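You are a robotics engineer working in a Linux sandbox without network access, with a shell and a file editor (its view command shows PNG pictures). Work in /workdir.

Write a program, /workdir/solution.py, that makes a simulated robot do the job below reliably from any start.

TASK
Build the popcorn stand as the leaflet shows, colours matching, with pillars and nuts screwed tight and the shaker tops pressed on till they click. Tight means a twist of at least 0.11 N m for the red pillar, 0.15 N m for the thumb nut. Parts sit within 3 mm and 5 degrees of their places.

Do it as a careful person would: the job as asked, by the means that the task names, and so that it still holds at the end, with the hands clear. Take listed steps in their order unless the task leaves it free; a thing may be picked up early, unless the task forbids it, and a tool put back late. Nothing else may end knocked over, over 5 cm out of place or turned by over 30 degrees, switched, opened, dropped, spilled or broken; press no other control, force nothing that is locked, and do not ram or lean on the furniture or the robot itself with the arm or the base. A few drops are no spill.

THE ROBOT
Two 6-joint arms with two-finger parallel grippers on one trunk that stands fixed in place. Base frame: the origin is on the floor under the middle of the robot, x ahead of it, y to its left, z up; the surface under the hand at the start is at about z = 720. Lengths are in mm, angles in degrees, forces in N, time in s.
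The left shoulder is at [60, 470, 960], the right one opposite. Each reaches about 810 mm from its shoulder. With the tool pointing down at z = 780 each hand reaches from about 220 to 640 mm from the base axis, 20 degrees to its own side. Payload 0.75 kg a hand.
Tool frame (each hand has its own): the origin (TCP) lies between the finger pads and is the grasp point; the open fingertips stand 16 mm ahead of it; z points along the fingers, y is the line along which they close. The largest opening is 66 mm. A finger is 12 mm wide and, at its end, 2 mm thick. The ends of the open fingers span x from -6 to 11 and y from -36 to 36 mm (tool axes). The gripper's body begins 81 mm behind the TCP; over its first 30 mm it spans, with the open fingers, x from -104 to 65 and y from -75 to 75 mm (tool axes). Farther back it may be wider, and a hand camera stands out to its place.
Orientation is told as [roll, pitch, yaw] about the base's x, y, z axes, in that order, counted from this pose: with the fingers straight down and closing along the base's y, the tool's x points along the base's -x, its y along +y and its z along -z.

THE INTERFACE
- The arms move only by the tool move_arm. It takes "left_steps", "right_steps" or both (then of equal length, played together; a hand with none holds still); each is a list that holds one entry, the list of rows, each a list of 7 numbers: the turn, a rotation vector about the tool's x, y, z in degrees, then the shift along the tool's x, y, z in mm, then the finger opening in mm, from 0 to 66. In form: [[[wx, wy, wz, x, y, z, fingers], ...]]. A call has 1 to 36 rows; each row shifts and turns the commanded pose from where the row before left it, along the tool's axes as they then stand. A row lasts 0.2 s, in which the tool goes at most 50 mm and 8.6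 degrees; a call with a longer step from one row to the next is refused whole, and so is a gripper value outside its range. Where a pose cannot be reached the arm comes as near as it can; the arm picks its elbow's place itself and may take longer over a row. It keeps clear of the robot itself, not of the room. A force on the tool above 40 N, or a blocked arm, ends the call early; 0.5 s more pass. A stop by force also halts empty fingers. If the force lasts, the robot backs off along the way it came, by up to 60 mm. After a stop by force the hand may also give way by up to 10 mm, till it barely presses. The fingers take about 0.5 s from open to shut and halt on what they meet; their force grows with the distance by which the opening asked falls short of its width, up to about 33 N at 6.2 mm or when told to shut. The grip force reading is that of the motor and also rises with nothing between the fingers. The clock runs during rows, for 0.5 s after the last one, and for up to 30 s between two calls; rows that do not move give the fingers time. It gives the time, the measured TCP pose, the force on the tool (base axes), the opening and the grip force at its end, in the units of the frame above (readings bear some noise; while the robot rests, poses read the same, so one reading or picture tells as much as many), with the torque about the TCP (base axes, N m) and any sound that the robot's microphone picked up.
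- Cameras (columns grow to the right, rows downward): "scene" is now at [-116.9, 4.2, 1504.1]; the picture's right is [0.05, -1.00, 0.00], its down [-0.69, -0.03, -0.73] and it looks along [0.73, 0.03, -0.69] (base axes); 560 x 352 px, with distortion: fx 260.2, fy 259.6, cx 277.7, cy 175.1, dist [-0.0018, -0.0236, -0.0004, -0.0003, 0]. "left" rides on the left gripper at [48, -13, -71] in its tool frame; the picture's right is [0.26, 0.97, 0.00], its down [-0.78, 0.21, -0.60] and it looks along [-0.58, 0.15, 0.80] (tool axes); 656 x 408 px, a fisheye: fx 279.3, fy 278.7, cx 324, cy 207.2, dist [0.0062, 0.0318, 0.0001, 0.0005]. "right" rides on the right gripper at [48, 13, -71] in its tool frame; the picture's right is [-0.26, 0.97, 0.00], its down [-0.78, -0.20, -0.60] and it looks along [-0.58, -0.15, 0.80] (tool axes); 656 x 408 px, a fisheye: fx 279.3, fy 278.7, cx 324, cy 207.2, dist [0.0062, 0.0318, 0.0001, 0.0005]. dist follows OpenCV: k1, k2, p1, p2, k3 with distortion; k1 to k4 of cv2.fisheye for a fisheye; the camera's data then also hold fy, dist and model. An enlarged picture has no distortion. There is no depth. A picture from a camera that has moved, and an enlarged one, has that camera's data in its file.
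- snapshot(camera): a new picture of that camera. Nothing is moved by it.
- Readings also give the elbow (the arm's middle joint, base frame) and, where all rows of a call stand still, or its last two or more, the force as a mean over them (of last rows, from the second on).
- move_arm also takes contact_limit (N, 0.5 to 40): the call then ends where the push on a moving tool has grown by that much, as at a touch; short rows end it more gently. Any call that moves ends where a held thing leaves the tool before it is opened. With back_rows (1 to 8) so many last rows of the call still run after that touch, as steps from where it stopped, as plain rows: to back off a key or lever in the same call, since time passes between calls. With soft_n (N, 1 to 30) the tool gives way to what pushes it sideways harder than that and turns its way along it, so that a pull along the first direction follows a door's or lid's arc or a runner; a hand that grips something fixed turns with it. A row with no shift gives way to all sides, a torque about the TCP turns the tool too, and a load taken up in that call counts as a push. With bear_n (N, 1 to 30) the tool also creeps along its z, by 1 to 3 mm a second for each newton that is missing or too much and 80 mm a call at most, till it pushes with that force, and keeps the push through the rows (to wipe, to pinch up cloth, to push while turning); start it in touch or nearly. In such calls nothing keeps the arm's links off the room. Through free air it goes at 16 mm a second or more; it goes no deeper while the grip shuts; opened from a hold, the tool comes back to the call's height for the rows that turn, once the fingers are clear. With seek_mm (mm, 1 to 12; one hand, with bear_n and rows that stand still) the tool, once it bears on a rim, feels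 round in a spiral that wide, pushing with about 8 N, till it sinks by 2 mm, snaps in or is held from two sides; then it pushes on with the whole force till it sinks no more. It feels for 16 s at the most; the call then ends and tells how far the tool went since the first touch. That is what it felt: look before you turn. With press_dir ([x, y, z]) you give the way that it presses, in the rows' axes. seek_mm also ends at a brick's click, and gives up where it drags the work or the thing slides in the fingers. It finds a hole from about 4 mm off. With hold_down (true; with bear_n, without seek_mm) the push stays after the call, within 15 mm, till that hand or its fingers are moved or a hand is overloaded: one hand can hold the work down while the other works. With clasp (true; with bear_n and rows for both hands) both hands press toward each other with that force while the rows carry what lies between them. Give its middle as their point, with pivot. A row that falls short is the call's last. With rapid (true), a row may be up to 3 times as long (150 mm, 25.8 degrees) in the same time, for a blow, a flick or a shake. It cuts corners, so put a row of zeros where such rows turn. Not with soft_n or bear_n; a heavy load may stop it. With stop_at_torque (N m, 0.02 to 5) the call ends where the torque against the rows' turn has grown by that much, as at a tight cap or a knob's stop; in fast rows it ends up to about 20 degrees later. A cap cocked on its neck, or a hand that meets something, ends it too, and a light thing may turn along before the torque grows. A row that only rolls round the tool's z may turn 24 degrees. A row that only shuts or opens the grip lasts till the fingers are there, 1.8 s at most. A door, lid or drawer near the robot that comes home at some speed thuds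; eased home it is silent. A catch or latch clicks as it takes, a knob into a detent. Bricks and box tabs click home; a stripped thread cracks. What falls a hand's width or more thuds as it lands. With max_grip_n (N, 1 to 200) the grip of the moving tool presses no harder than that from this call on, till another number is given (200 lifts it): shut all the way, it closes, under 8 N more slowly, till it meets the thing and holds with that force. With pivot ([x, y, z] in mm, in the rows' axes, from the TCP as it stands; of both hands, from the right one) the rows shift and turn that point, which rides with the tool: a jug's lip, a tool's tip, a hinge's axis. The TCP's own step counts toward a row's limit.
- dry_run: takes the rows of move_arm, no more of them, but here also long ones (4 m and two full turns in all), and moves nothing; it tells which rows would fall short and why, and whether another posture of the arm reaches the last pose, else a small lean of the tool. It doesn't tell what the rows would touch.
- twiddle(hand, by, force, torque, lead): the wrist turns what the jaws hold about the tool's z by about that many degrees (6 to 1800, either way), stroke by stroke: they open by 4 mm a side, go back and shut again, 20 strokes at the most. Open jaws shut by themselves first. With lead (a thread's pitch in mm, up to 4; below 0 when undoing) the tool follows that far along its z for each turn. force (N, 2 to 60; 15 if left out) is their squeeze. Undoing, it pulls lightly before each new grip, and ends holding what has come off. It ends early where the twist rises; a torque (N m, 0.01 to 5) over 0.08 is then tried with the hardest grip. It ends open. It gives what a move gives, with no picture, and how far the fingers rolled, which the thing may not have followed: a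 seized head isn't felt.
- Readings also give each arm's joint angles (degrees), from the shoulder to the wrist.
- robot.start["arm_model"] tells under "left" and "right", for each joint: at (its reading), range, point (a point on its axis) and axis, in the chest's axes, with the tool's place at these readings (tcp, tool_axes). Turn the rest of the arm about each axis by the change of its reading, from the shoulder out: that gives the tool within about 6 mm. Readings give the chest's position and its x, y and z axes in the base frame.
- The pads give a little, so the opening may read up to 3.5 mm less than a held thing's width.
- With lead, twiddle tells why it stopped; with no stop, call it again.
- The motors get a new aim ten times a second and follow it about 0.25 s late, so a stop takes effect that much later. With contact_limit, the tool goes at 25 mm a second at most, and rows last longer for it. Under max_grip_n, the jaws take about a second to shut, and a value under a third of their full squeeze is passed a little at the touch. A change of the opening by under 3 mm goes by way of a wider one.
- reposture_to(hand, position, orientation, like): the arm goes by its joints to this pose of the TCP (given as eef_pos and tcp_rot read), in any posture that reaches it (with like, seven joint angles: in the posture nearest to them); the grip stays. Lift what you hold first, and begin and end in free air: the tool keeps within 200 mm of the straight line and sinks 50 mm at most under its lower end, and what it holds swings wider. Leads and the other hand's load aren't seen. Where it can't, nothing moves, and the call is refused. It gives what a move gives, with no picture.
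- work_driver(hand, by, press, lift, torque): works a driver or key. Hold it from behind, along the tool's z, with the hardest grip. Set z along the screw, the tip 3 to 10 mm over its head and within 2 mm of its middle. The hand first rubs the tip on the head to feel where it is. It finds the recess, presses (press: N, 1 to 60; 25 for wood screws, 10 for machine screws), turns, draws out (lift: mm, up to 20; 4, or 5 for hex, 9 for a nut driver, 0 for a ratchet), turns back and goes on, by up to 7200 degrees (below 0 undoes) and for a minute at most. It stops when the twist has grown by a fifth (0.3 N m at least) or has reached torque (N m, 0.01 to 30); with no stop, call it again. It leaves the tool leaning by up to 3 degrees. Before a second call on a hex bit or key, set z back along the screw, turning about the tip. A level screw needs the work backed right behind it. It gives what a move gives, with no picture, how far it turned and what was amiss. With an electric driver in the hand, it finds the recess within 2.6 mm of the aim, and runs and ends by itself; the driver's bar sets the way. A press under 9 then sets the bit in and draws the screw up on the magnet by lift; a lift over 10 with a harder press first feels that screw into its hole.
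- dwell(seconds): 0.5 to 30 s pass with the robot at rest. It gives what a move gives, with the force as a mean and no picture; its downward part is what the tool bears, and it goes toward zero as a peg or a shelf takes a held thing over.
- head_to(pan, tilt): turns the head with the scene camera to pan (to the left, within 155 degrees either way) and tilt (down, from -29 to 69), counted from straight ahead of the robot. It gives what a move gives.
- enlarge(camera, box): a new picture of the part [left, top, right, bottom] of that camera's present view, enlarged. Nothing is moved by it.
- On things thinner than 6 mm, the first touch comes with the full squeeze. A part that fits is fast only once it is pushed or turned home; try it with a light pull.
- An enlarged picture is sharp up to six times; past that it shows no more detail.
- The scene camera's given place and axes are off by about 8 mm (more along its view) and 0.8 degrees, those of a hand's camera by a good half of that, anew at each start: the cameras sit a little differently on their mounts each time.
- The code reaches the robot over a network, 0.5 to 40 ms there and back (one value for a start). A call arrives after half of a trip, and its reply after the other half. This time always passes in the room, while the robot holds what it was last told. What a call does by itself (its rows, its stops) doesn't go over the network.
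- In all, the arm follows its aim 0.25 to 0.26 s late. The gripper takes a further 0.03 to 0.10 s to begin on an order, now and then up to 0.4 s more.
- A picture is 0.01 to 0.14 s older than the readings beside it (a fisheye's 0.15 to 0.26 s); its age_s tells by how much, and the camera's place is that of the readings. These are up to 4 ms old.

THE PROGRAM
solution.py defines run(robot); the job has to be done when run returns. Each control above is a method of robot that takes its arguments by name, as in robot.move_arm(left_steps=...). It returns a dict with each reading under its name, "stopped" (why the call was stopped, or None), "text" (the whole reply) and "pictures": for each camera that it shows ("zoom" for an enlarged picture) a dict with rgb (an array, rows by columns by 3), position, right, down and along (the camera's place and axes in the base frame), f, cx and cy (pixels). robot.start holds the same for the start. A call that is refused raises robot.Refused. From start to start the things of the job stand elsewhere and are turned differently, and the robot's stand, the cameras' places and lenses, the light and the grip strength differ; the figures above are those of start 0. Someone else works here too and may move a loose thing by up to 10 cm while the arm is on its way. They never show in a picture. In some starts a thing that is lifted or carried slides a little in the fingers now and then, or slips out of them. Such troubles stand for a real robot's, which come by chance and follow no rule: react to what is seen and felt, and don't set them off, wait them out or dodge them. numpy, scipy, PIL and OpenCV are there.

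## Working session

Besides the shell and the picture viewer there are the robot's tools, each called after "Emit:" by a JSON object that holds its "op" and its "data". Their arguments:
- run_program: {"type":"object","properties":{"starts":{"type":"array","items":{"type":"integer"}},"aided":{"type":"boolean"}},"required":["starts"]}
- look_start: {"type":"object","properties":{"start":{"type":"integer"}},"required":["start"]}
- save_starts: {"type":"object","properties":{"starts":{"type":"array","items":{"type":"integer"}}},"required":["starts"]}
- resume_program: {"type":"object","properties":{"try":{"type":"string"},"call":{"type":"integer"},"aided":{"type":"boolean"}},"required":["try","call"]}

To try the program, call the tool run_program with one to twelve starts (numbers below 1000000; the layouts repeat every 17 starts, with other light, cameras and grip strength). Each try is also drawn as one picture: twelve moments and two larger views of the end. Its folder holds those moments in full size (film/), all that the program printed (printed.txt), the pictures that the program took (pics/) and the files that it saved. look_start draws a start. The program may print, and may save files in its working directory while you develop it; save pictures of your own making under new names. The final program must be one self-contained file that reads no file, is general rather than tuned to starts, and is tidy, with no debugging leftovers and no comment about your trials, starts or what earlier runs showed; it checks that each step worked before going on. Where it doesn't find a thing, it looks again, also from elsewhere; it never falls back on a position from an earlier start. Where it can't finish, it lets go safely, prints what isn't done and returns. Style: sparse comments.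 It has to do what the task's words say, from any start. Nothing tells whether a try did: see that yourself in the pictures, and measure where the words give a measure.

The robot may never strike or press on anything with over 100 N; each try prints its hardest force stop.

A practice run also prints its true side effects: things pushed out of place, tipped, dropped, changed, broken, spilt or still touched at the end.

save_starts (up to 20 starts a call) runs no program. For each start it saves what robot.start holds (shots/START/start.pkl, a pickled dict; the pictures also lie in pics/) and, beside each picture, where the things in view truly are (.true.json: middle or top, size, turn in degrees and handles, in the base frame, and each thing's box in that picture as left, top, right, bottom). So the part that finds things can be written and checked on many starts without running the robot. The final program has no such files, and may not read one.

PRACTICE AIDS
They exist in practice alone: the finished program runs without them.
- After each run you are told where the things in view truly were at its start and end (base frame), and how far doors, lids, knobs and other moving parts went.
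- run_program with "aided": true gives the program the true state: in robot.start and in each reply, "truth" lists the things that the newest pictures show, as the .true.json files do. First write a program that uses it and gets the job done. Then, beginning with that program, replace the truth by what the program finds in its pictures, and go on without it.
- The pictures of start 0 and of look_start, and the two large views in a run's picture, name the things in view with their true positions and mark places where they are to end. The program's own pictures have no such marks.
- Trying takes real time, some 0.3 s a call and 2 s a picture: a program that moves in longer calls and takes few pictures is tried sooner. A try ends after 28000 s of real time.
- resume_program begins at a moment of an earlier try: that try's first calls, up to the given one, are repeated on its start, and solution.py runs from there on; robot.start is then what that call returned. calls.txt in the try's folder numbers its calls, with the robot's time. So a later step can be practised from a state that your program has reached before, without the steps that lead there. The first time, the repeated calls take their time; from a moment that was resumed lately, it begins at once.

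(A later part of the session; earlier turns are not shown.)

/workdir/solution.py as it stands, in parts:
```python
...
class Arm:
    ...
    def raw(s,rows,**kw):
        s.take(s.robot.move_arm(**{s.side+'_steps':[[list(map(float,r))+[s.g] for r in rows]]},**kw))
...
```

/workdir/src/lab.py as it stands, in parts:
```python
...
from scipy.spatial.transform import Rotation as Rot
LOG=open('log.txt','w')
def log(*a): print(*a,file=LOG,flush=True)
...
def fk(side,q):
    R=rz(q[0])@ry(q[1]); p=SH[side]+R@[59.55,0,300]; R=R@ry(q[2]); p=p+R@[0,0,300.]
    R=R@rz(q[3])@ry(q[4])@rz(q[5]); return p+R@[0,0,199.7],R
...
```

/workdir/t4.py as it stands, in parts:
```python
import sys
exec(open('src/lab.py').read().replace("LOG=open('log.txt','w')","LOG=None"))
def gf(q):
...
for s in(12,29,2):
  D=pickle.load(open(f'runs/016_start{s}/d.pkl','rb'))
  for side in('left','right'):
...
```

```bash
cd /workdir; cat runs/017*/log.txt
```

```text
y
wx    2    0    1    0   -1   -5   -5   -4   -5   -5   -5   -5   -5   -4   -4   -5   -5   -5   -5   -5   -5   -4   -3   -3
wy    7    2    8   11   14   13   17   19   20   21   21   22   24   25   29   30   31   30   32   31   32   36   50   50
wz    2    0    1    0    0    1    9    9    9    8    8    8    8    2    2    1    2    1   11   11   11   10   14   14
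 x   28    6   10   19   35   48   43   47   58   63   63   69   65   52   63   69   74   87   74   87   87  107  150  150
 y   34   65  130  297  303  312  344  409  421  427  427  434  433  590  597  603  597  603  609  616  616  687  702  702
 z   77   90  156  165  183  193  222  231  232  232  240  249  256  281  285  294  302  304  311  313  321  300  304  296
 1    5    9   18   40   41   40   44   53   55   55   55   56   56   78   79   79   79   79   80   81   81   91   93   93
 2    5    8   15   15   15   14   19   19   18   18   19   19   21   25   26   26   27   25   28   26   27   23   25   24
 3    8    7    9   12   15   20   18   19   21   22   22   23   21   21   20   21   22   27   23   27   27   28   26   26
 4   -2    0   -1    0    0    5    4    4    5    5    5    5    5    4    4    4    4    4    5    5    5    3    1    1
 5   -7  -13  -17  -16  -17  -20  -19  -20  -19  -19  -19  -20  -19  -21  -17  -18  -18  -20  -19  -21  -22  -15   -1    0
 6    8   10   19   40   40   39   51   61   61   62   62   62   62   78   78   79   78   79   89   89   89  100  106  106
wz
wx    0    0   -1   -1   -1   -1   -1   -3   -2   -3   -5   -5   -5    6    5    5    4    4    4    5    5    5    5    7
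wy    1    2    1    1    1    5    9   15   18   14   36   35   38   23   19   19   21   20   35   39   37   33   33  -17
wz    0   40   40   40   39   39   80   78   78   78  114  114  114  167  176  176  175  175  215  214  214  214  214  228
 x   -7   -7  -13  -13  -18  -20  -14  -21  -23  -34   36   31   14  -38  -51  -51  -41  -46    7   13    2   -9  -22 -180
 y    0    0    6    6   12   12   13   44   38   44   48   42   48    1   14   14  110  116  116  123  123  129  122  130
 z   -1    7    7    7    7    9   12   48   44   40   35   35   40   35   48   48   57   57   45   49   39   36   34   34
 1    0    0    1    1    1    1    1    5    4    5    4    4    4    3    5    5   17   18   18   19   19   20   19   22
 2    2    3    3    3    4    7    8   16   18   17   18   18   23   22   23   23   23   24   22   24   24   23   25   22
 3   -3   -3   -4   -4   -5   -9  -11  -15  -19  -18  -21  -21  -27  -28  -27  -27  -24  -25  -26  -27  -29  -28  -32  -28
 4    0    0    1    1    1    1    1    2    2    3    5    4    5   -7   -6   -6   -5   -5   -5   -6   -6   -6   -6   -7
 5    3    2    2    2    1    8   11   14   19   15   39   39   42   28   22   22   22   22   38   42   42   38   41  -11
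 6    0   40   40   40   41   41   80   82   82   82  116  116  116  173  184  184  195  195  235  236  236  236  236  252
y with wz kick
wx   -2   -9   -4   -7    8  -10  -10  -11   -1   -1  -24    7  -10    1   -4  -25   -1   -2  -24    1   -2    0   -2   -7
wy    2    8   17   36   37   20   37   39   39   48   47   46   28   53   47   32   57   41   38   34   38   20   58   46
wz   36   39   62   44   90   61   41   47   69   39   40   77   41   51   41   29   49   68   50   81   66   39   48   75
 x   11   28   58  117  126   63  128  157  150  186  172  169  116  182  159   94  189  127  126  109  120   66  187  136
 y   -3    2    1    2   96  143  141  202  169  174  253  151  206  208  236  346  257  266  326  287  303  314  347  350
 z   18   30   30   31   31   46   95   79   87   79   78   78   78   73   76   80   85   80   84   89   93  102  102  101
 1   -1   -4   -2   -3   16   14   14   22   22   23   23   24   23   28   30   35   34   35   33   39   40   42   46   43
 2    1    2    3    4    3    5    8    4    5    4    6    6    4    7    8   10   10   10    9   10   10   10   12   13
 3    2    3    2    0    2    2    7   11   10   10    8    8   10    4    4    2    3    1    4    4    4    6    3    1
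 4    2   10    5    8   -8   12   12   13    2    2   28   -7   11    0    6   29    3    3   28    0    3    1    3   10
 5   -1    3   12   32   32   13   21   24   23   34   33   33   14   42   36   20   45   30   25   20   24    4   43   32
 6   34   31   58   36  110   69   49   63   91   61   50  103   59   79   69   51   81  102   70  119  104   81   92  114
x with wz kick
wx  -12  -22   -3  -18    8   -2    7  -12    8   -1  -11  -11    3   -7  -11   -8  -11  -20  -17    2    7    3   10    3
wy   -4   -8   -7    4    1   12    0    1   22   23   33   50   40   40   50   33   38   43   62   61   75   55   82   54
wz  -27  -36  -16  -19  -26  -48  -36  -26  -36  -14  -26  -17   -6  -38  -67  -28  -27  -45  -27   -7   -9  -18  -25  -28
 x  -15  -26  -18   21   58   99  127  141  312  319  355  420  393  394  451  415  453  482  610  607  656  666  775  759
 y   45  101   30  121  102  127  111  180  108  144  176  186  139  166  178  171  178  154  146   89   84   86   74   82
 z    4    8   17   27   92   92  232  216  361  361  362  339  330  321  372  391  410  424  502  502  481  613  574  501
 1    0    3    3    8   18   16   19   19   19   20   19   21   21   20   20   21   20   12   13   14   16   15   16   15
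 2    1    0    0    1   -1   -1    0   -4   -7   -8   -8  -11  -13  -14  -13  -15  -17  -18  -21  -21  -23  -24  -30  -50
 3    0    1    3    4   21   22   51   52   89   90   90   90   91   91  101  109  115  120  142  142  140  171  172  188
 4   14   24    3   20   -8    3   -8   14   -8    2   14   15   -1   10   14   10   14   24   21    0   -6   -2   -8   -2
 5   -5  -10  -11   -1  -19   -9  -50  -48  -60  -59  -49  -30  -38  -38  -38  -61  -60  -59  -60  -59  -42  -92  -60  -84
 6  -33  -44  -14  -21   -4  -32  -14  -14  -14    4  -14   -3   16  -22  -53  -12  -13  -45  -23    7    9   -2   -5  -12
y with bear
```

```bash
cd /workdir
cat > t5.py <<'E'
exec(open('src/lab.py').read().replace("LOG=open('log.txt','w')","LOG=None"))
X=[];E=[];S=[]
for s in(12,29,2):
  D=pickle.load(open(f'runs/016_start{s}/d.pkl','rb'))
  for side in('left','right'):
    d=[x for x in D if x[0]==side]
    for a,b in zip(d[:100],d[1:]):
        q=b[3]
        if b[1] in('small3','small6','small1') and fk(side,q)[0][2]>840:
            X.append([np.sin(np.radians(q[1]+UPA)),np.sin(np.radians(q[1]+q[2])),np.sin(np.radians(q[1]+q[2]+q[4]))]);E.append(q-b[2]);S.append(-np.sign(b[2]-a[2]))
X,E,S=map(np.array,(X,E,S))
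for j,c in enumerate(([],[0,1,2],[1,2],[],[1,2],[])):
    A=np.c_[X[:,c],S[:,j]];w=np.linalg.lstsq(A,E[:,j],rcond=None)[0];print(j,w,(A@w-E[:,j]).std().round(2))
E
python t5.py; python -c "
import pickle;d=pickle.load(open('/workdir/shots/0/start.pkl','rb'));print(d.keys());print({k:v for k,v in d['pictures']['left'].items() if k!='rgb'});print({k:v for k,v in d['pictures']['scene'].items() if k!='rgb'})"
```

```text
0 [0.13] 0.16
1 [0.82 0.6  0.21 0.8 ] 0.36
2 [0.4  0.09 0.42] 0.52
3 [0.14] 0.22
4 [0.17 0.31 0.13] 0.3
5 [0.1] 0.29
dict_keys(['stopped', 'text', 't', 'left_eef_pos', 'left_tcp_rot', 'left_wrist_force', 'left_wrist_torque', 'left_gripper_width', 'left_grasp_force', 'left_joint angles', 'left_elbow', 'right_eef_pos', 'right_tcp_rot', 'right_wrist_force', 'right_wrist_torque', 'right_gripper_width', 'right_grasp_force', 'right_joint angles', 'right_elbow', 'chest position', 'chest axes', 'head pan, tilt', 'pictures', 'arm_model'])
{'position': array([ 288.5,   93.8, 1113.2]), 'right': array([-0.2515,  0.9678,  0.0134]), 'down': array([0.7837, 0.1955, 0.5896]), 'along': array([ 0.5679,  0.1588, -0.8076]), 'f': 279.3, 'cx': 324.0, 'cy': 207.2, 'fy': 278.7, 'dist': array([0.0062, 0.0318, 0.0001, 0.0005]), 'model': 'fisheye', 'age_s': 0.242}
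{'position': array([-116.9,    4.2, 1504.1]), 'right': array([ 0.0476, -0.9989,  0.    ]), 'down': array([-0.6861, -0.0327, -0.7267]), 'along': array([ 0.7259,  0.0346, -0.6869]), 'f': 260.2, 'cx': 277.7, 'cy': 175.1, 'fy': 259.6, 'dist': array([-0.0018, -0.0236, -0.0004, -0.0003,  0.    ]), 'model': 'radial', 'age_s': 0.086}
```

```bash
cd /workdir; cat > src/a_arm.py <<'E'
"""Builds the popcorn stand with two arms.

Lengths are in mm and angles in degrees, in the robot's base frame.
"""
import cv2
import numpy as np
from scipy.optimize import least_squares
from scipy.spatial.transform import Rotation

X, Y, Z = np.eye(3)
DOWN = np.diag([-1.0, 1.0, -1.0])


class Setback(Exception):
    """A step did not work this time."""


# ---------------------------------------------------------------- geometry

def vec(*values):
    return np.array(values, float)


def norm(v):
    return np.linalg.norm(v, axis=-1)


def unit(v):
    return v / (norm(v)[..., None] + 1e-12)


def rot(v):
    return Rotation.from_rotvec(v, degrees=True).as_matrix()


def rotvec(R):
    return Rotation.from_matrix(R).as_rotvec(degrees=True)


def about(i, j, angle):
    a = np.radians(angle)
    R = np.zeros(np.shape(a) + (3, 3))
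    R[..., 3 - i - j, 3 - i - j] = 1
    R[..., i, i] = R[..., j, j] = np.cos(a)
    R[..., j, i] = np.sin(a)
    R[..., i, j] = -R[..., j, i]
    return R


def rx(angle):
    return about(1, 2, angle)


def ry(angle):
    return about(2, 0, angle)


def rz(angle):
    return about(0, 1, angle)


def heading(v):
    return np.degrees(np.arctan2(v[..., 1], v[..., 0]))


def between(a, b):
    return np.degrees(np.arccos(np.clip((unit(a) * unit(b)).sum(-1), -1, 1)))


def wrap(angle):
    return (angle + 180) % 360 - 180


def swing(a, b):
    """The shortest rotation that takes direction a to direction b."""
    return rot(unit(np.cross(a, b) + [1e-9, 0, 0]) * between(a, b)[..., None])


# -------------------------------------------------------------------- arms

ELBOW, FOREARM, HAND = vec(59.55, 0, 300), 300.0, 199.7
UPPER_ARM, ELBOW_BEND = norm(ELBOW), between(ELBOW, Z)
LOWEST = vec(-120, -60, 21, -150, 9, -172)
HIGHEST = vec(120, 69.8, 160, 150, 123, 172)
FRICTION = vec(0.15, 0.76, 0.4, 0.13, 0.14, 0.1)
OPEN = 66.0


class Arm:
    """One arm, steered in true joint angles with sag and friction fed forward."""

    def __init__(self, robot, side):
        self.robot, self.side = robot, side
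        self.sign = 1 if side == 'left' else -1
        self.shoulder = vec(60, 470 * self.sign, 960)
        self.errors = np.zeros(12)  # joint offsets, camera shift, camera turn
        self.bias = np.zeros(6)
        self.opening = OPEN
        self.heard = ''
        self.read(robot.start)
        self.aim = self.raw - self.sag(self.raw)
        picture = robot.start['pictures'][side]
        self.mount = self.forward(self.raw)[1].T @ camera_axes(picture)

    def links(self, q):
        R = rz(q[..., 0]) @ ry(q[..., 1])
        elbow = self.shoulder + R @ ELBOW
        R = R @ ry(q[..., 2])
        wrist = elbow + R[..., 2] * FOREARM
        R = R @ rz(q[..., 3]) @ ry(q[..., 4]) @ rz(q[..., 5])
        return elbow, wrist, wrist + R[..., 2] * HAND, R

    def forward(self, q):
        return self.links(q)[2:]

    def inverse(self, p, R):
        w = p - HAND * R[..., 2] - self.shoulder
        c = (norm(w) ** 2 - UPPER_ARM ** 2 - FOREARM ** 2) / (2 * UPPER_ARM * FOREARM)
        bend = np.arccos(np.clip(c, -1, 1))
        lift = np.arctan2(FOREARM * np.sin(bend), UPPER_ARM + FOREARM * np.cos(bend))
        q1, q2 = heading(w), between(w, Z) - np.degrees(lift) - ELBOW_BEND
        q3 = np.degrees(bend) + ELBOW_BEND
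        M = np.swapaxes(rz(q1) @ ry(q2 + q3), -1, -2) @ R
        q6 = heading(M[..., 2, :] * [-1, 1, 1])
        return np.stack([q1, q2, q3, heading(M[..., 2]), between(M[..., 2], Z), q6], -1)

    def reaches(self, q, margin=0.0):
        q = q - self.errors[:6]
        return ((q > LOWEST + margin) & (q < HIGHEST - margin)).all(-1)

    def jacobian(self, q, tip=np.zeros(3)):
        p, R = self.forward(q + np.vstack([np.zeros(6), np.eye(6) * 0.01]))
        p = p + R @ tip
        return np.hstack([p[1:] - p[0], rotvec(R[1:] @ R[0].T)]).T / 0.01

    @staticmethod
    def sag(q):
        a, b, c = np.sin(np.radians([q[1] + ELBOW_BEND, q[1] + q[2], q[1] + q[2] + q[4]]))
        return vec(0, 0.82 * a + 0.6 * b + 0.21 * c, 0.4 * b + 0.09 * c, 0, 0.1 * b + 0.3 * c, 0)

    def camera(self, raw, errors):
        p, R = self.forward(raw + errors[:6])
        place = vec(48.05, -12.73 * self.sign, -70.95) + errors[6:9]
        return p + R @ place, R @ rot(errors[9:]) @ self.mount

    def read(self, reply):
        """Takes in a reply; the rounded joint readings are refined by the pose."""
        def get(name):
            return np.array(reply[f'{self.side}_{name}'], float)
        q = get('joint angles')[[0, 1, 3, 4, 5, 6]]
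        q[[0, 3, 5]] *= -self.sign
        p, R = self.forward(q)
        told = Rotation.from_euler('xyz', get('tcp_rot'), degrees=True).as_matrix() @ DOWN
        weight = vec(0.4, 0.4, 0.4, 1, 1, 1)
        J = self.jacobian(q) * weight[:, None]
        miss = np.r_[get('eef_pos') - p, rotvec(told @ R.T)] * weight
        self.raw = q + np.linalg.solve(J.T @ J + np.eye(6), J.T @ miss)
        self.force, self.torque = get('wrist_force'), get('wrist_torque')
        self.width = float(get('gripper_width'))
        self.stopped = reply.get('stopped')
        self.heard += reply.get('text', '').lower()
        self.reply = reply  #dbg
        self.update()

    def update(self):
        self.q = self.raw + self.errors[:6]
        self.p, self.R = self.forward(self.q)

    def anchor(self):
        """Sets the commanded pose anew, so that it is known exactly."""
        p, R = self.forward(self.raw - self.sag(self.raw))
        like = np.insert(self.raw * [-self.sign, 1, 1, -self.sign, 1, -self.sign], 2, 0)
        turn = Rotation.from_matrix(R @ DOWN).as_euler('xyz', degrees=True)
        self.aim, self.bias = self.raw - self.sag(self.raw), np.zeros(6)
        try:
            self.read(self.robot.reposture_to(hand=self.side, position=p.tolist(),
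                                              orientation=turn.tolist(), like=like.tolist()))
        except self.robot.Refused:
            log('anchor refused')
            pass

    def send(self, aims, **options):
        """Plays commanded joint angles as rows; False if the robot stopped."""
        rows = []
        for aim in aims:
            (p0, R0), (p1, R1) = self.forward(self.aim), self.forward(aim)
            turn = rotvec(R0.T @ R1)
            limit = 23.5 if norm(turn[:2]) < 1e-4 and norm((R0.T @ (p1 - p0))[:2]) < 1e-3 else 8.5
            n = int(max(norm(turn) / limit, norm(p1 - p0) / 49)) + 1
            for i in range(n):
                shift = (R0 @ rot(turn * i / n)).T @ (p1 - p0) / n
                rows.append(np.r_[turn / n, shift, self.opening].round(4).tolist())
            self.aim = np.array(aim)
        for i in range(0, len(rows), 36):
            reply = self.robot.move_arm(**{self.side + '_steps': [rows[i:i + 36]]}, **options)
            self.read(reply)
            self.stopped = self.stopped or next((k for k in reply if 'out of reach' in k), None)
            log_move(self, len(rows))
            if self.stopped:
                self.aim = self.raw.copy()
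                return False
        return True

    def lag(self):
        """How far each joint's command runs ahead of the joint."""
        return self.aim + self.sag(self.raw) - self.bias - self.raw

    def follow(self, path, free=True, **options):
        """Moves through true joint angles; free moves also train the bias."""
        lead, last, aims = np.clip(self.lag(), -FRICTION, FRICTION), self.q, []
        start = self.q
        for q in path:
            lead = np.clip(lead + (q - last) * 16, -FRICTION, FRICTION)
            aims.append(q - self.errors[:6] - self.sag(q) + self.bias + lead)
            last = q
        done = self.send(aims, **options)
        if done and free:
            driven = (abs(lead) >= FRICTION) & (abs(last - start) > 0.03)
            self.bias = np.clip(self.bias + 0.35 * driven * (last - self.q), -0.8, 0.8)
        return done

    def line(self, p, R, step=10.0, start=None):
        """Joint angles along a straight line of the tool."""
        q = self.q if start is None else start
        p0, R0 = self.forward(q)
        turn = rotvec(R @ R0.T)
        n = int(max(norm(p - p0) / step, norm(turn) / 7)) + 1
        t = np.arange(1, n + 1)[:, None] / n
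        return self.inverse(p0 + (p - p0) * t, rot(turn * t) @ R0)

    def arc(self, a, b):
        """Joint angles along a straight line of the joints."""
        p, R = self.forward(a + (b - a) * np.linspace(0, 1, 13)[:, None])
        turns = norm(rotvec(R[1:] @ np.swapaxes(R[:-1], 1, 2)))
        n = int(12 * max(norm(np.diff(p, axis=0)).max() / 42, turns.max() / 7.6)) + 1
        return a + (b - a) * np.arange(1, n + 1)[:, None] / n

    def slide(self, p, R=None, step=10.0, **options):
        path = self.line(p, self.R if R is None else R, step)
        if not self.reaches(path, -2.5).all():
            raise Setback('a place is out of reach')
        return self.follow(path, **options)

    def settle(self, p, R, within=0.6, tip=np.zeros(3), height=1.5, turn=1.0, tries=6):
        """Corrects in free air until the tool's point `tip` stands where it should."""
        weight = 1 / vec(within, within, height, 1, 1, turn)
        for _ in range(tries):
            miss = np.r_[p + R @ tip - self.p - self.R @ tip, rotvec(R @ self.R.T)] * weight
            if max(norm(miss[:2]), abs(miss[2]), norm(miss[3:5]), abs(miss[5])) < 1:
                return
            J = self.jacobian(self.q, tip) * weight[:, None]
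            options = []
            for used in range(8):
                joints = [j for j in range(6) if j > 2 or used >> j & 1]
                change = np.zeros(6)
                A = J[:, joints]
                change[joints] = np.linalg.solve(A.T @ A + 0.05 * np.eye(len(joints)), A.T @ miss)
                options.append((norm(J @ change - miss) ** 2 + 0.2 * len(joints), change))
            change = min(options, key=lambda option: option[0])[1]
            if not self.follow([self.q + 0.9 * change * (abs(change) > 0.04)]):
                return

    def fingers(self, opening, **options):
        self.opening = float(np.clip(opening, 0, OPEN))
        self.send([self.aim] * 2, **options)


def camera_axes(picture):
    u, _, v = np.linalg.svd(np.c_[picture['right'], picture['down'], picture['along']])
    return u @ v
E
cat > src/dbg.py <<'E'

import pickle, time, sys
LOG = open('log.txt', 'w'); T0 = time.time()
np.set_printoptions(precision=2, suppress=True, linewidth=220)
def log(*a): print(*a, file=LOG, flush=True)
KNOWN = ('stopped', 'text', 't', 'truth', 'pictures', 'chest position', 'chest axes', 'head pan, tilt')
def log_move(A, n):
    r = A.reply; f = sys._getframe(2); names = []
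    while f and len(names) < 2:
        if f.f_code.co_name not in ('follow', 'send'): names.append(f.f_code.co_name)
        f = f.f_back
    x = {k: v for k, v in r.items() if k not in KNOWN and not k.startswith(('left_', 'right_')) and 'joints allow' not in k}
    log('    .', A.side[0], '<'.join(names), n, 't', r['t'], 'p', A.p.round(1), 'z', np.degrees(A.R[:2, 2]).round(1), 'q6 %.0f' % A.q[5], 'F', A.force, 'T', A.torque, 'w', A.width, r[A.side + '_grasp_force'], r['stopped'] or '', x or '')
def truths(A, name=''): return [t for t in A.reply['truth'] if name in t['name']]
def truth(A, *names): log('  truth', [(t['name'], t['centre'], t['yaw'], t['tilt']) for t in A.reply.get('truth', []) if any(n in t['name'] for n in names)])
E
cat > src/lab2.py <<'E'

def arms(robot):
    if 'pictures' not in robot.start or 'left' not in robot.start['pictures'] or 'right' not in robot.start['pictures']:
        robot.start['pictures'] = {s: robot.snapshot(camera=s)['pictures'][s] for s in ('left', 'right')}
    L, R = Arm(robot, 'left'), Arm(robot, 'right')
    L.errors[:] = [-.85, .14, -.25, 2.03, -.19, -.11, -3.95, 1.44, 1.36, -.28, -.07, 0]
    R.errors[:] = [1.27, .18, .01, -3.7, -.5, -.68, -1.09, -1.01, 0, .22, .05, 0]
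    for A in (L, R): A.update(); A.anchor()
    return L, R
def to(A, p, R, g=None):
    if g is not None: A.opening = g
    A.follow(A.arc(A.q, A.inverse(p, R)))
def park(A): to(A, vec(250, 430 * A.sign, 1080), DOWN, 66)
def tool(A, P, tilt=0, spin=0): return rz(heading(P - A.shoulder)) @ ry(-tilt) @ DOWN @ rz(spin)
def zoom(A, box=(174, 0, 474, 300)): return A.robot.enlarge(camera=A.side, box=list(box))['pictures']['zoom']
def near(A, name, p): return min(truths(A, name), key=lambda t: norm(vec(*t['centre'])[:2] - p[:2]))
def take(A, p, R, g, up=880, **kw):
    to(A, vec(*(p - 40 * R[:, 2])[:2], up), R, g); A.slide(p - 40 * R[:, 2], R, 30); A.slide(p, R, 10); A.settle(p, R, 1); A.fingers(0, **kw)
    A.slide(vec(p[0], p[1], up), R, 25)
E
cat src/a_arm.py src/dbg.py src/lab2.py - > solution.py <<'E'
def run(robot):
    L,R=arms(robot);park(L);robot.head_to(pan=0,tilt=45)
    def hold(s,tilt,w=-33,z=752): return vec(s[0],s[1],z-12)+rz(s[2])@vec(w,-53,0)+rz(s[2]-90)@ry(-tilt)@vec(0,0,12),rz(s[2]-90)@ry(-tilt)@DOWN
    def drag(b,tilt,n):
        t=truths(R,'base')[0];a=vec(*t['centre'][:2],t['yaw'])
        p,Rt=hold(a,tilt)
        to(R,p+80*Z,Rt,50);R.slide(p+20*Z,Rt,20);R.slide(p,Rt,5);R.settle(p,Rt,1.5,height=1);R.fingers(0);truth(R,'base')
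        R.follow([R.inverse(*hold(a+(b-a)*t,tilt)) for t in np.arange(1,n+1)/n],free=False);truth(R,'base')
        R.opening=45;R.follow([R.q]*2,free=False);R.slide(R.p+60*Z,R.R,20);truth(R,'base')
    drag(vec(365,-5,93.7),18,10)
    drag(vec(365,-5,-90),0,30)
    drag(vec(322,-25,-90),0,8)
    park(R);robot.snapshot(camera='scene')
    robot.dwell(seconds=.5)
    t=truths(R,'base')[0];S=vec(*t['centre'][:2],0)+rz(t['yaw'])@vec(-119,20,0)
    take(L,vec(398,464,757),DOWN,50,860)
    Rr=tool(L,S);to(L,S+830*Z,Rr)
    for d in [(0,0),(0,1.5),(0,2.5),(0,3.5),(0,-1.5),(0,-2.5),(0,-3.5),(1.5,0),(2.5,0),(3.5,0),(-1.5,0),(-2.5,0),(-3.5,0)]:
        P=S+vec(*d,0);log('probe',d)
        L.slide(P+797*Z,Rr,10);L.slide(P+791*Z,Rr,3);L.settle(P+791*Z,Rr,.6,37*Z);a=L.p+37*L.R[:,2]-S
        L.slide(P+784*Z,Rr,2,free=False);log('RESULT',d,a,L.p+37*L.R[:,2]-S,L.force);truth(L,'base')
    log('wall',time.time()-T0)
E
```

```text
(no output)
```

Emit:
{"op": "run_program", "data": {"starts": [12], "aided": true}}

```text
start 12: the program crashed; ended at 29 s after 19 calls; force stops 0; side effects: none; picture: runs/018_start12/film.png
truly, at the start (base frame, mm): popcorn stand base middle [445.0, -16.0, 736.0], turned 94.0 degrees; tub rack middle [558.0, 295.0, 749.0], turned -90.0 degrees; popcorn sign middle [658.0, 295.0, 775.0], turned -90.0 degrees; blue striped popcorn tub middle [777.0, -424.0, 763.0], turned -16.0 degrees; salt shaker middle [310.0, -255.0, 753.0], turned -116.0 degrees; yellow striped popcorn tub middle [582.0, -223.0, 772.0], turned -117.0 degrees; cheese shaker middle [605.0, -351.0, 762.0], turned 120.0 degrees; red striped popcorn tub middle [741.0, -245.0, 745.0], turned -73.0 degrees; chilli shaker middle [480.0, -235.0, 762.0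], turned 17.0 degrees; red pillar middle [479.0, 480.0, 751.0], turned -58.0 degrees; thumb nut middle [364.0, 230.0, 730.0], turned 168.0 degrees; red pillar middle [398.0, 464.0, 751.0], turned -27.0 degrees; thumb nut middle [457.0, 280.0, 739.0], turned 32.0 degrees; blue shaker top middle [396.0, -195.0, 733.0], turned 75.0 degrees; yellow shaker top middle [626.0, -110.0, 728.0], turned -12.0 degrees; red shaker top middle [297.0, -353.0, 728.0], turned -35.0 degrees
truly, at the end (base frame, mm): popcorn stand base middle [368.0, 6.0, 736.0], turned -21.0 degrees; tub rack middle [558.0, 295.0, 749.0], turned -90.0 degrees; popcorn sign middle [658.0, 295.0, 775.0], turned -90.0 degrees; blue striped popcorn tub middle [777.0, -424.0, 763.0], turned -16.0 degrees; salt shaker middle [310.0, -255.0, 753.0], turned -116.0 degrees; yellow striped popcorn tub middle [582.0, -223.0, 772.0], turned -117.0 degrees; cheese shaker middle [605.0, -351.0, 762.0], turned 120.0 degrees; red striped popcorn tub middle [741.0, -245.0, 745.0], turned -73.0 degrees; chilli shaker middle [480.0, -235.0, 762.0], turned 17.0 degrees; red pillar middle [479.0, 480.0, 751.0], turned -58.0 degrees; thumb nut middle [364.0, 230.0, 730.0], turned 168.0 degrees; red pillar middle [398.0, 464.0, 751.0], turned -27.0 degrees; thumb nut middle [457.0, 280.0, 739.0], turned 32.0 degrees; blue shaker top middle [396.0, -195.0, 733.0], turned 75.0 degrees; yellow shaker top middle [626.0, -110.0, 728.0], turned -12.0 degrees; red shaker top middle [297.0, -353.0, 728.0], turned -35.0 degrees
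Traceback (most recent call last):
  File "solution.py", line 315, in run
    drag(vec(365,-5,-90),0,30)
    ~~~~^^^^^^^^^^^^^^^^^^^^^^
  File "solution.py", line 313, in drag
    R.opening=45;R.follow([R.q]*2,free=False);R.slide(R.p+60*Z,R.R,20);truth(R,'base')
                                              ~~~~~~~^^^^^^^^^^^^^^^^^
  File "solution.py", line 241, in slide
    raise Setback('a place is out of reach')
<run_path>.Setback: a place is out of reach
```

```bash
cd /workdir; d=$(ls -d runs/* | tail -1); awk '/probe/{p=1} !p|| /RESULT|truth|wall/' $d/log.txt | cut -c1-150; grep -c settle $d/log.txt; grep -n dwell $d/calls.txt
```

```text
    . l to<park 10 t 4.1 p [ 248.1  429.7 1083.8] z [ 0.6 -0.1] q6 -12 F [ 3.5 -1.2  2.3] T [ 0.04 -0.21  0.02] w 66.0 0.2  
    . r to<drag 8 t 7.3 p [494.8 -47.  834.4] z [17.5  1.3] q6 49 F [-8.6 -9.2  1. ] T [-0.07  0.24 -0.08] w 50.0 0.0  
    . r slide<drag 4 t 8.7 p [495.8 -43.7 772.4] z [17.7  1.3] q6 51 F [-6.4 -9.3  2.8] T [-0.1   0.21 -0.06] w 50.0 0.0  
    . r slide<drag 5 t 10.2 p [496.3 -46.2 751.2] z [17.5  1.5] q6 52 F [-0.3  0.   3.1] T [-0.11  0.17 -0.05] w 50.0 0.1  
    . r fingers<drag 2 t 11.9 p [498.6 -46.3 751.6] z [18.1  1.6] q6 53 F [-1.7 -2.1  4.2] T [ 0.16  0.12 -0.04] w 27.6 32.1  
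  truth [('popcorn stand base', [445.0, -16.0, 736.0], 94.0, 0)]
    . r drag<run 10 t 14.4 p [431.9 -43.9 752.9] z [18.2  0.9] q6 64 F [11.6  9.4 -2.2] T [-0.28  0.16 -0.2 ] w 27.6 31.1  
  truth [('popcorn stand base', [379.0, -12.0, 735.0], 92.0, 0)]
    . r drag<run 2 t 15.4 p [428.8 -43.8 751.8] z [17.9  0.7] q6 64 F [-1.6 -2.4 -1.4] T [ 0.08 -0.14  0.04] w 44.4 0.0  
    . r slide<drag 4 t 16.7 p [427.9 -45.4 806.8] z [17.7  0.5] q6 61 F [ 0.8  0.3 -6. ] T [ 0.12 -0.14  0.05] w 44.4 0.0  
  truth [('popcorn stand base', [378.0, -12.0, 736.0], 92.0, 0)]
    . r to<drag 3 t 17.9 p [433.1 -44.4 832.3] z [0.4 0.2] q6 47 F [ -9.4 -10.1  -0.2] T [ 0.03 -0.18  0.  ] w 49.6 0.1  
    . r slide<drag 4 t 19.2 p [431.1 -42.  771.7] z [0.1 0. ] q6 47 F [1.3 2.8 3.4] T [-0.13  0.11  0.02] w 49.6 0.0  
    . r slide<drag 4 t 20.6 p [432.1 -44.4 750.8] z [-0.6 -0.6] q6 47 F [ -9.1 -10.1   3.1] T [-0.06  0.19 -0.02] w 49.6 0.0  
    . r settle<drag 1 t 21.3 p [432.4 -43.9 750.7] z [-0.2  0. ] q6 47 F [11.5 12.5 -4.9] T [-0.23  0.08  0.  ] w 49.6 0.1  
    . r settle<drag 1 t 22.1 p [432.2 -43.9 752.3] z [-0.3  0. ] q6 47 F [-1.1 -0.9 -3.8] T [ 0.09 -0.18  0.01] w 49.6 0.1  
    . r fingers<drag 2 t 23.2 p [433.2 -43.9 753.1] z [-0.2  0.2] q6 47 F [-2.4 -3.1  0.3] T [ 0.12 -0.27 -0.08] w 27.0 31.6  
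  truth [('popcorn stand base', [376.0, -12.0, 736.0], 92.0, 0)]
    . r drag<run 30 t 27.8 p [317.2 -35.8 752.8] z [0.2 0.1] q6 171 F [-4.7 -6.5  0.2] T [ 0.03 -0.23  0.55] w 27.2 32.0  {'right hand out of reach, a
  truth [('popcorn stand base', [368.0, 6.0, 736.0], -21.0, 0)]
    . r drag<run 2 t 28.7 p [320.9 -31.8 757.3] z [0.4 0.9] q6 175 F [-5.5 -8.3  2.5] T [ 0.13 -0.21  0.04] w 45.0 0.0  
2
```

```bash
cd /workdir; python - <<'E'
s=open('solution.py').read()
s=s.replace("rz(s[2]-90)@ry(-tilt)@DOWN\n","rz(s[2]-90)@ry(-tilt)@DOWN@rz(0 if tilt else 180)\n")
open('solution.py','w').write(s)
E
```

```text
(no output)
```

Emit:
{"op": "run_program", "data": {"starts": [12], "aided": true}}

```text
start 12: the program ran to its end; ended at 128 s after 106 calls; force stops 0; side effects: ps post1 is still touched; picture: runs/019_start12/film.png
truly, at the start (base frame, mm): popcorn stand base middle [445.0, -16.0, 736.0], turned 94.0 degrees; tub rack middle [558.0, 295.0, 749.0], turned -90.0 degrees; popcorn sign middle [658.0, 295.0, 775.0], turned -90.0 degrees; blue striped popcorn tub middle [777.0, -424.0, 763.0], turned -16.0 degrees; salt shaker middle [310.0, -255.0, 753.0], turned -116.0 degrees; yellow striped popcorn tub middle [582.0, -223.0, 772.0], turned -117.0 degrees; cheese shaker middle [605.0, -351.0, 762.0], turned 120.0 degrees; red striped popcorn tub middle [741.0, -245.0, 745.0], turned -73.0 degrees; chilli shaker middle [480.0, -235.0, 762.0], turned 17.0 degrees; red pillar middle [479.0, 480.0, 751.0], turned -58.0 degrees; thumb nut middle [364.0, 230.0, 730.0], turned 168.0 degrees; red pillar middle [398.0, 464.0, 751.0], turned -27.0 degrees; thumb nut middle [457.0, 280.0, 739.0], turned 32.0 degrees; blue shaker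 top middle [396.0, -195.0, 733.0], turned 75.0 degrees; yellow shaker top middle [626.0, -110.0, 728.0], turned -12.0 degrees; red shaker top middle [297.0, -353.0, 728.0], turned -35.0 degrees
truly, at the end (base frame, mm): popcorn stand base middle [327.0, -22.0, 736.0], turned -87.0 degrees; tub rack middle [558.0, 295.0, 749.0], turned -90.0 degrees; popcorn sign middle [658.0, 295.0, 775.0], turned -90.0 degrees; blue striped popcorn tub middle [777.0, -424.0, 763.0], turned -16.0 degrees; salt shaker middle [310.0, -255.0, 753.0], turned -116.0 degrees; yellow striped popcorn tub middle [582.0, -223.0, 772.0], turned -117.0 degrees; cheese shaker middle [605.0, -351.0, 762.0], turned 120.0 degrees; red striped popcorn tub middle [741.0, -245.0, 745.0], turned -73.0 degrees; chilli shaker middle [480.0, -235.0, 762.0], turned 17.0 degrees; red pillar middle [479.0, 480.0, 751.0], turned -58.0 degrees; thumb nut middle [364.0, 230.0, 730.0], turned 168.0 degrees; red pillar middle [341.0, 95.0, 782.0], turned -79.0 degrees; thumb nut middle [457.0, 280.0, 739.0], turned 32.0 degrees; blue shaker top middle [396.0, -195.0, 733.0], turned 75.0 degrees; yellow shaker top middle [626.0, -110.0, 728.0], turned -12.0 degrees; red shaker top middle [297.0, -353.0, 728.0], turned -35.0 degrees
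```

```bash
cd /workdir; d=$(ls -d runs/* | tail -1); awk '/probe/{p=1} (!p&&NR>18)|| /RESULT|truth|wall/' $d/log.txt | cut -c1-140; grep -c settle $d/log.txt; grep -n dwell $d/calls.txt
```

```text
  truth [('popcorn stand base', [444.0, -15.0, 736.0], 94.0, 0)]
  truth [('popcorn stand base', [379.0, -13.0, 736.0], 92.0, 0)]
  truth [('popcorn stand base', [378.0, -12.0, 736.0], 92.0, 0)]
    . r fingers<drag 2 t 29.0 p [431.  -43.9 751.5] z [-0.2 -0.8] q6 -133 F [-10.7 -10.9   2.6] T [ 0.3  -0.23  0.  ] w 27.0 32.1  
  truth [('popcorn stand base', [380.0, -12.0, 736.0], 92.0, 0)]
    . r drag<run 30 t 35.6 p [308.6  29.4 752.6] z [ 0.  -0.1] q6 59 F [ -5.4 -11.7   1.2] T [ 0.12 -0.12  0.6 ] w 27.2 32.7  
  truth [('popcorn stand base', [362.0, 2.0, 735.0], -85.0, 0)]
    . r drag<run 2 t 36.5 p [311.5  29.2 753.3] z [-0.2 -0.1] q6 59 F [-5.5 -9.9  1.8] T [ 0.07 -0.05 -0.02] w 45.2 0.1  
    . r slide<drag 4 t 37.9 p [311.4  28.6 811.2] z [-0.2 -0.4] q6 59 F [ 1.7  2.4 -5.2] T [ 0.21 -0.16  0.01] w 45.2 0.0  
  truth [('popcorn stand base', [361.0, 1.0, 736.0], -85.0, 0)]
    . r to<drag 1 t 39.1 p [304.5  28.3 829.8] z [-0.2 -0.3] q6 59 F [ 7.3 14.7 -3.1] T [ 0.17 -0.1  -0.02] w 50.0 0.1  
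    . r slide<drag 3 t 40.3 p [305.5  27.7 775.1] z [-0.2  0.1] q6 59 F [2.  0.8 2.4] T [-0.18  0.04  0.06] w 50.0 0.1  
    . r slide<drag 5 t 41.8 p [305.8  30.5 755. ] z [-0.   0.3] q6 59 F [-3.5 -7.2  2.6] T [-0.18  0.14 -0.02] w 50.0 0.0  
    . r settle<drag 1 t 42.6 p [306.2  29.9 752.3] z [-0.1 -0. ] q6 59 F [ -5.1 -11.2   1.6] T [ 0.23 -0.01 -0.05] w 50.0 0.1  
    . r fingers<drag 2 t 43.7 p [307.1  29.6 751.9] z [-0.  -0.1] q6 59 F [-2.7 -5.2  3. ] T [ 0.01 -0.01  0.01] w 27.0 32.2  
  truth [('popcorn stand base', [360.0, 2.0, 736.0], -85.0, 0)]
    . r drag<run 8 t 45.9 p [277.1   7.4 752. ] z [0.5 0.4] q6 64 F [ 9.  12.  -4.5] T [0.05 0.08 0.3 ] w 27.0 32.2  
  truth [('popcorn stand base', [329.0, -23.0, 735.0], -88.0, 0)]
    . r drag<run 2 t 47.3 p [276.3   7.1 752.5] z [0.3 0.3] q6 64 F [ 4.4  8.9 -3.2] T [-0.2   0.1  -0.01] w 45.0 0.1  
    . r slide<drag 4 t 48.7 p [277.    7.2 810.5] z [0.3 0.1] q6 64 F [ 0.7  0.1 -5.3] T [ 0.19 -0.1  -0.03] w 45.0 0.0  
  truth [('popcorn stand base', [328.0, -23.0, 736.0], -88.0, 0)]
    . r to<park 17 t 52.6 p [ 250.9 -429.7 1083.4] z [ 0.4 -0. ] q6 12 F [4.3 0.7 3. ] T [-0.06 -0.24 -0.04] w 66.0 0.0  
    . l to<take 7 t 55.6 p [397.4 467.3 858.6] z [-0.2 -0.2] q6 -0 F [ 1.1 -0.6  2. ] T [ 0.03  0.13 -0.06] w 50.0 0.1  
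    . l slide<take 3 t 56.8 p [394.9 465.3 795. ] z [-0.2  0. ] q6 -1 F [1.4 0.6 3.8] T [-0.04  0.12  0.01] w 50.0 0.0  
    . l slide<take 4 t 58.1 p [395.2 463.  754.4] z [-0.4 -0. ] q6 -1 F [-5.3  0.3  2. ] T [-0.03  0.16 -0.04] w 50.0 0.1  
    . l settle<take 1 t 58.9 p [397.9 463.  756.2] z [ 0.4 -0. ] q6 -1 F [-0.1  0.8 -5.4] T [0.   0.08 0.02] w 50.0 0.1  
    . l settle<take 1 t 59.6 p [398.5 463.9 756.6] z [0.4 0.4] q6 -2 F [-1.4  0.4 -4.9] T [ 0.   -0.22  0.05] w 50.0 0.2  
    . l fingers<take 2 t 61.3 p [399.8 463.4 757.9] z [0.4 0.4] q6 -2 F [ 3.2  1.  -0.9] T [-0.04  0.12  0.04] w 23.6 32.2  
    . l slide<take 5 t 62.8 p [398.  463.5 861.9] z [0.  0.1] q6 -1 F [-1.2  0.8 -4.8] T [-0.01 -0.17  0.01] w 23.6 31.8  
    . l to<run 11 t 65.6 p [339.   91.9 832.3] z [-0.2  0.1] q6 -0 F [-5.1  7.1  0.5] T [-0.02 -0.1   0.01] w 23.6 31.7  
RESULT (0, 0) [ -0.13   0.44 752.5 ] [  1.67   1.21 747.98] [0.8 1.3 2.6]
  truth [('popcorn stand base', [328.0, -23.0, 736.0], -88.0, 0)]
RESULT (0, 1.5) [  0.37   1.13 755.12] [  1.24   1.21 748.89] [ 2.4 -2.5  2.6]
  truth [('popcorn stand base', [328.0, -23.0, 736.0], -88.0, 0)]
RESULT (0, 2.5) [  0.42   2.14 754.45] [  0.12   2.47 749.66] [ 2.4 -1.7  5. ]
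  truth [('popcorn stand base', [327.0, -22.0, 736.0], -88.0, 0)]
RESULT (0, 3.5) [ -0.25   3.81 753.28] [  0.54   2.55 748.41] [ 0.6 -3.1  3.6]
  truth [('popcorn stand base', [327.0, -22.0, 736.0], -88.0, 0)]
RESULT (0, -1.5) [ -0.21  -1.36 754.64] [  1.37  -2.98 751.25] [-2.4  2.6 10.2]
  truth [('popcorn stand base', [327.0, -22.0, 736.0], -87.0, 0)]
RESULT (0, -2.5) [ -0.02  -2.02 753.41] [  2.12  -4.38 751.04] [ 0.5 -1.  10.1]
  truth [('popcorn stand base', [327.0, -22.0, 736.0], -87.0, 0)]
RESULT (0, -3.5) [ -0.05  -3.19 753.67] [ -0.04  -4.05 750.79] [-1.6  0.3  8.9]
  truth [('popcorn stand base', [327.0, -22.0, 736.0], -87.0, 0)]
RESULT (1.5, 0) [  1.54   0.21 754.83] [  1.39   0.26 749.26] [ 0.8 -0.5  6.9]
  truth [('popcorn stand base', [327.0, -22.0, 736.0], -87.0, 0)]
RESULT (2.5, 0) [  2.9    0.36 754.55] [  2.67   0.09 750.09] [0.6 1.  7.5]
  truth [('popcorn stand base', [327.0, -22.0, 736.0], -87.0, 0)]
RESULT (3.5, 0) [  3.17   0.41 754.36] [  3.64  -0.25 750.85] [0.5 0.5 7.3]
  truth [('popcorn stand base', [327.0, -22.0, 736.0], -87.0, 0)]
RESULT (-1.5, 0) [ -1.41   0.03 754.27] [ -0.68  -0.58 750.26] [0.6 0.7 5.6]
  truth [('popcorn stand base', [327.0, -22.0, 736.0], -87.0, 0)]
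RESULT (-2.5, 0) [ -2.09   0.12 753.41] [ -1.43  -1.35 751.11] [-4.7  5.4  6. ]
  truth [('popcorn stand base', [327.0, -22.0, 736.0], -87.0, 0)]
RESULT (-3.5, 0) [ -4.05  -0.24 753.1 ] [ -3.05  -0.95 751.14] [-2.3  2.3 10.4]
  truth [('popcorn stand base', [327.0, -22.0, 736.0], -87.0, 0)]
wall 96.24221301078796
33
33:33 53.7 s dwell
```

```bash
cd /workdir
python - <<'E'
s=open('/workdir/src/a_arm.py').read()
s=s.replace('''    def fingers(self''','''    def lower(self, p, R, step=2.5, push=6.0):
        """Sinks to p in short steps until something bears; gives the height left."""
        z = self.p[2]
        while self.p[2] > p[2] + 1 and z > self.p[2] - push:
            z = min(z, self.p[2]) - min(step, max(self.p[2] - p[2], 1.5))
            q = self.inverse(vec(*p[:2], z), R)
            q[3:] = self.inverse(vec(*p[:2], max(z, self.p[2] - step)), R)[3:]
            if not self.follow([q], free=False):
                break
        return self.p[2] - p[2]

    def roll(self, angle, sink=0.0, step=23.0):
        """Turns about the tool's axis."""
        n = int(abs(angle) / step) + 1
        p, R = self.forward(self.aim)
        t = np.arange(1, n + 1) / n
        return self.send(self.inverse(p + np.outer(t * sink, R[:, 2]), R @ rz(t * angle)))

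    def fingers(self''')
open('/workdir/src/a_arm.py','w').write(s)
E
cat >> src/lab2.py <<'E'
def take(A, p, R, g, up=880, **kw):
    to(A, vec(*(p - 40 * R[:, 2])[:2], up), R, g); A.slide(p - 40 * R[:, 2], R, 30); A.settle(p - 40 * R[:, 2], R, 1.5, height=4); A.slide(p+2*Z, R, 10); A.settle(p, R, .7); A.fingers(0, **kw)
    e = A.R.T @ (p - A.p); e[1] = 0
    A.slide(vec(p[0], p[1], up), R, 25); return e
def let(A, g, up=880):
    A.opening = g; A.follow([A.q] * 3, free=False); A.slide(A.p - 25 * A.R[:, 2], step=10); A.slide(vec(*A.p[:2], up), step=30)
def insert(A, p, R, e, depth, up=880):
    p = p - R @ e
    to(A, vec(*p[:2], up), R); A.slide(p + 10 * Z, R, 25)
    for d in [(0, 0), (0, 0), (1.5, 0), (0, 1.5), (-1.5, 0), (0, -1.5), (2,2), (-2,2), (-2,-2), (2,-2)]:
        P = p + vec(*d, 0); log('try', d, P)
        A.slide(P + 3 * Z, R, 3); A.settle(P + 3 * Z, R, .7, turn=.4)
        if A.lower(P - min(depth, 7) * Z, R) < min(depth, 7) - 3.5 or depth < 3: break
    if depth > 7: A.lower(vec(*A.p[:2], p[2] - depth), R, 5, 5)
def screw(A, g=36):
    total = 0; hot = 0
    for k in range(9):
        while A.q[5] < 140:
            a = min(168 - A.q[5], 45 if total > 900 else 160); A.roll(a, a / 360); total += a
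            hot = hot + 1 if A.torque[2] > .11 else 0
            if hot >= 2: log('TIGHT', total); return
        A.fingers(g); A.roll(-165 - A.q[5]); A.fingers(0)
E
cat src/a_arm.py src/dbg.py src/lab2.py - > solution.py <<'E'
def run(robot):
    L,R=arms(robot)
    def on(x,y,z):
        robot.snapshot(camera='scene');L.read(robot.dwell(seconds=.5));t=truths(L,'base')[0];truth(L,'base','pillar','rack','nut');return vec(*t['centre'][:2],z)+rz(t['yaw'])@vec(x,y,0)
    S=on(-119,20,788)
    e=take(L,vec(398,464,757),DOWN,50);insert(L,S,tool(L,S),e,8);screw(L);let(L,50)
    S=on(0,0,777)
    e=take(L,vec(479,480,757),DOWN,50);insert(L,S,tool(L,S),e,2);let(L,50);park(L)
    S=on(119,20,788);P=vec(*near(L,'pillar',vec(328,-23,0))['centre'][:2],777)
    e=take(R,P,tool(R,P),50);insert(R,S,tool(R,S),e,8);screw(R);let(R,50);park(R)
    S=on(0,20,0);ps=sorted([vec(*t['centre']) for t in truths(L,'pillar')],key=lambda p:p[1]);yaw=heading(ps[0]-ps[1])
    e=take(L,vec(550,328,761.5),DOWN,35);truth(L,'rack');zoom(L,(0,0,656,408));robot.snapshot(camera='left')
    S=(ps[0]+ps[1])/2+rz(yaw)@vec(-33,0,0);S[2]=802.5+16.5
    insert(L,S,rz(yaw+90)@DOWN,e*Z,19);robot.snapshot(camera='left');truth(L,'rack');let(L,35);park(L);on(0,0,0)
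    log('wall',time.time()-T0)
E
```

```text
(no output)
```

Emit:
{"op": "resume_program", "data": {"try": "019_start12", "call": 33, "aided": true}}

```text
start 12: the program ran to its end; ended at 293 s after 190 calls; force stops 0; side effects: none; picture: runs/020_start12/film.png
truly, at the start (base frame, mm): popcorn stand base middle [445.0, -16.0, 736.0], turned 94.0 degrees; tub rack middle [558.0, 295.0, 749.0], turned -90.0 degrees; popcorn sign middle [658.0, 295.0, 775.0], turned -90.0 degrees; blue striped popcorn tub middle [777.0, -424.0, 763.0], turned -16.0 degrees; salt shaker middle [310.0, -255.0, 753.0], turned -116.0 degrees; yellow striped popcorn tub middle [582.0, -223.0, 772.0], turned -117.0 degrees; cheese shaker middle [605.0, -351.0, 762.0], turned 120.0 degrees; red striped popcorn tub middle [741.0, -245.0, 745.0], turned -73.0 degrees; chilli shaker middle [480.0, -235.0, 762.0], turned 17.0 degrees; red pillar middle [479.0, 480.0, 751.0], turned -58.0 degrees; thumb nut middle [364.0, 230.0, 730.0], turned 168.0 degrees; red pillar middle [398.0, 464.0, 751.0], turned -27.0 degrees; thumb nut middle [457.0, 280.0, 739.0], turned 32.0 degrees; blue shaker top middle [396.0, -195.0, 733.0], turned 75.0 degrees; yellow shaker top middle [626.0, -110.0, 728.0], turned -12.0 degrees; red shaker top middle [297.0, -353.0, 728.0], turned -35.0 degrees
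truly, at the end (base frame, mm): popcorn stand base middle [326.0, -15.0, 736.0], turned -90.0 degrees; tub rack middle [355.0, -15.0, 797.0], turned -90.0 degrees; popcorn sign middle [658.0, 295.0, 775.0], turned -90.0 degrees; blue striped popcorn tub middle [777.0, -424.0, 763.0], turned -16.0 degrees; salt shaker middle [310.0, -255.0, 753.0], turned -116.0 degrees; yellow striped popcorn tub middle [582.0, -223.0, 772.0], turned -117.0 degrees; cheese shaker middle [605.0, -351.0, 762.0], turned 120.0 degrees; red striped popcorn tub middle [741.0, -245.0, 745.0], turned -73.0 degrees; chilli shaker middle [480.0, -235.0, 762.0], turned 17.0 degrees; red pillar middle [347.0, -134.0, 771.0], turned -134.0 degrees; thumb nut middle [364.0, 230.0, 730.0], turned 168.0 degrees; red pillar middle [348.0, 104.0, 771.0], turned -82.0 degrees; thumb nut middle [457.0, 280.0, 739.0], turned 32.0 degrees; blue shaker top middle [396.0, -195.0, 733.0], turned 75.0 degrees; yellow shaker top middle [626.0, -110.0, 728.0], turned -12.0 degrees; red shaker top middle [297.0, -353.0, 728.0], turned -35.0 degrees
```

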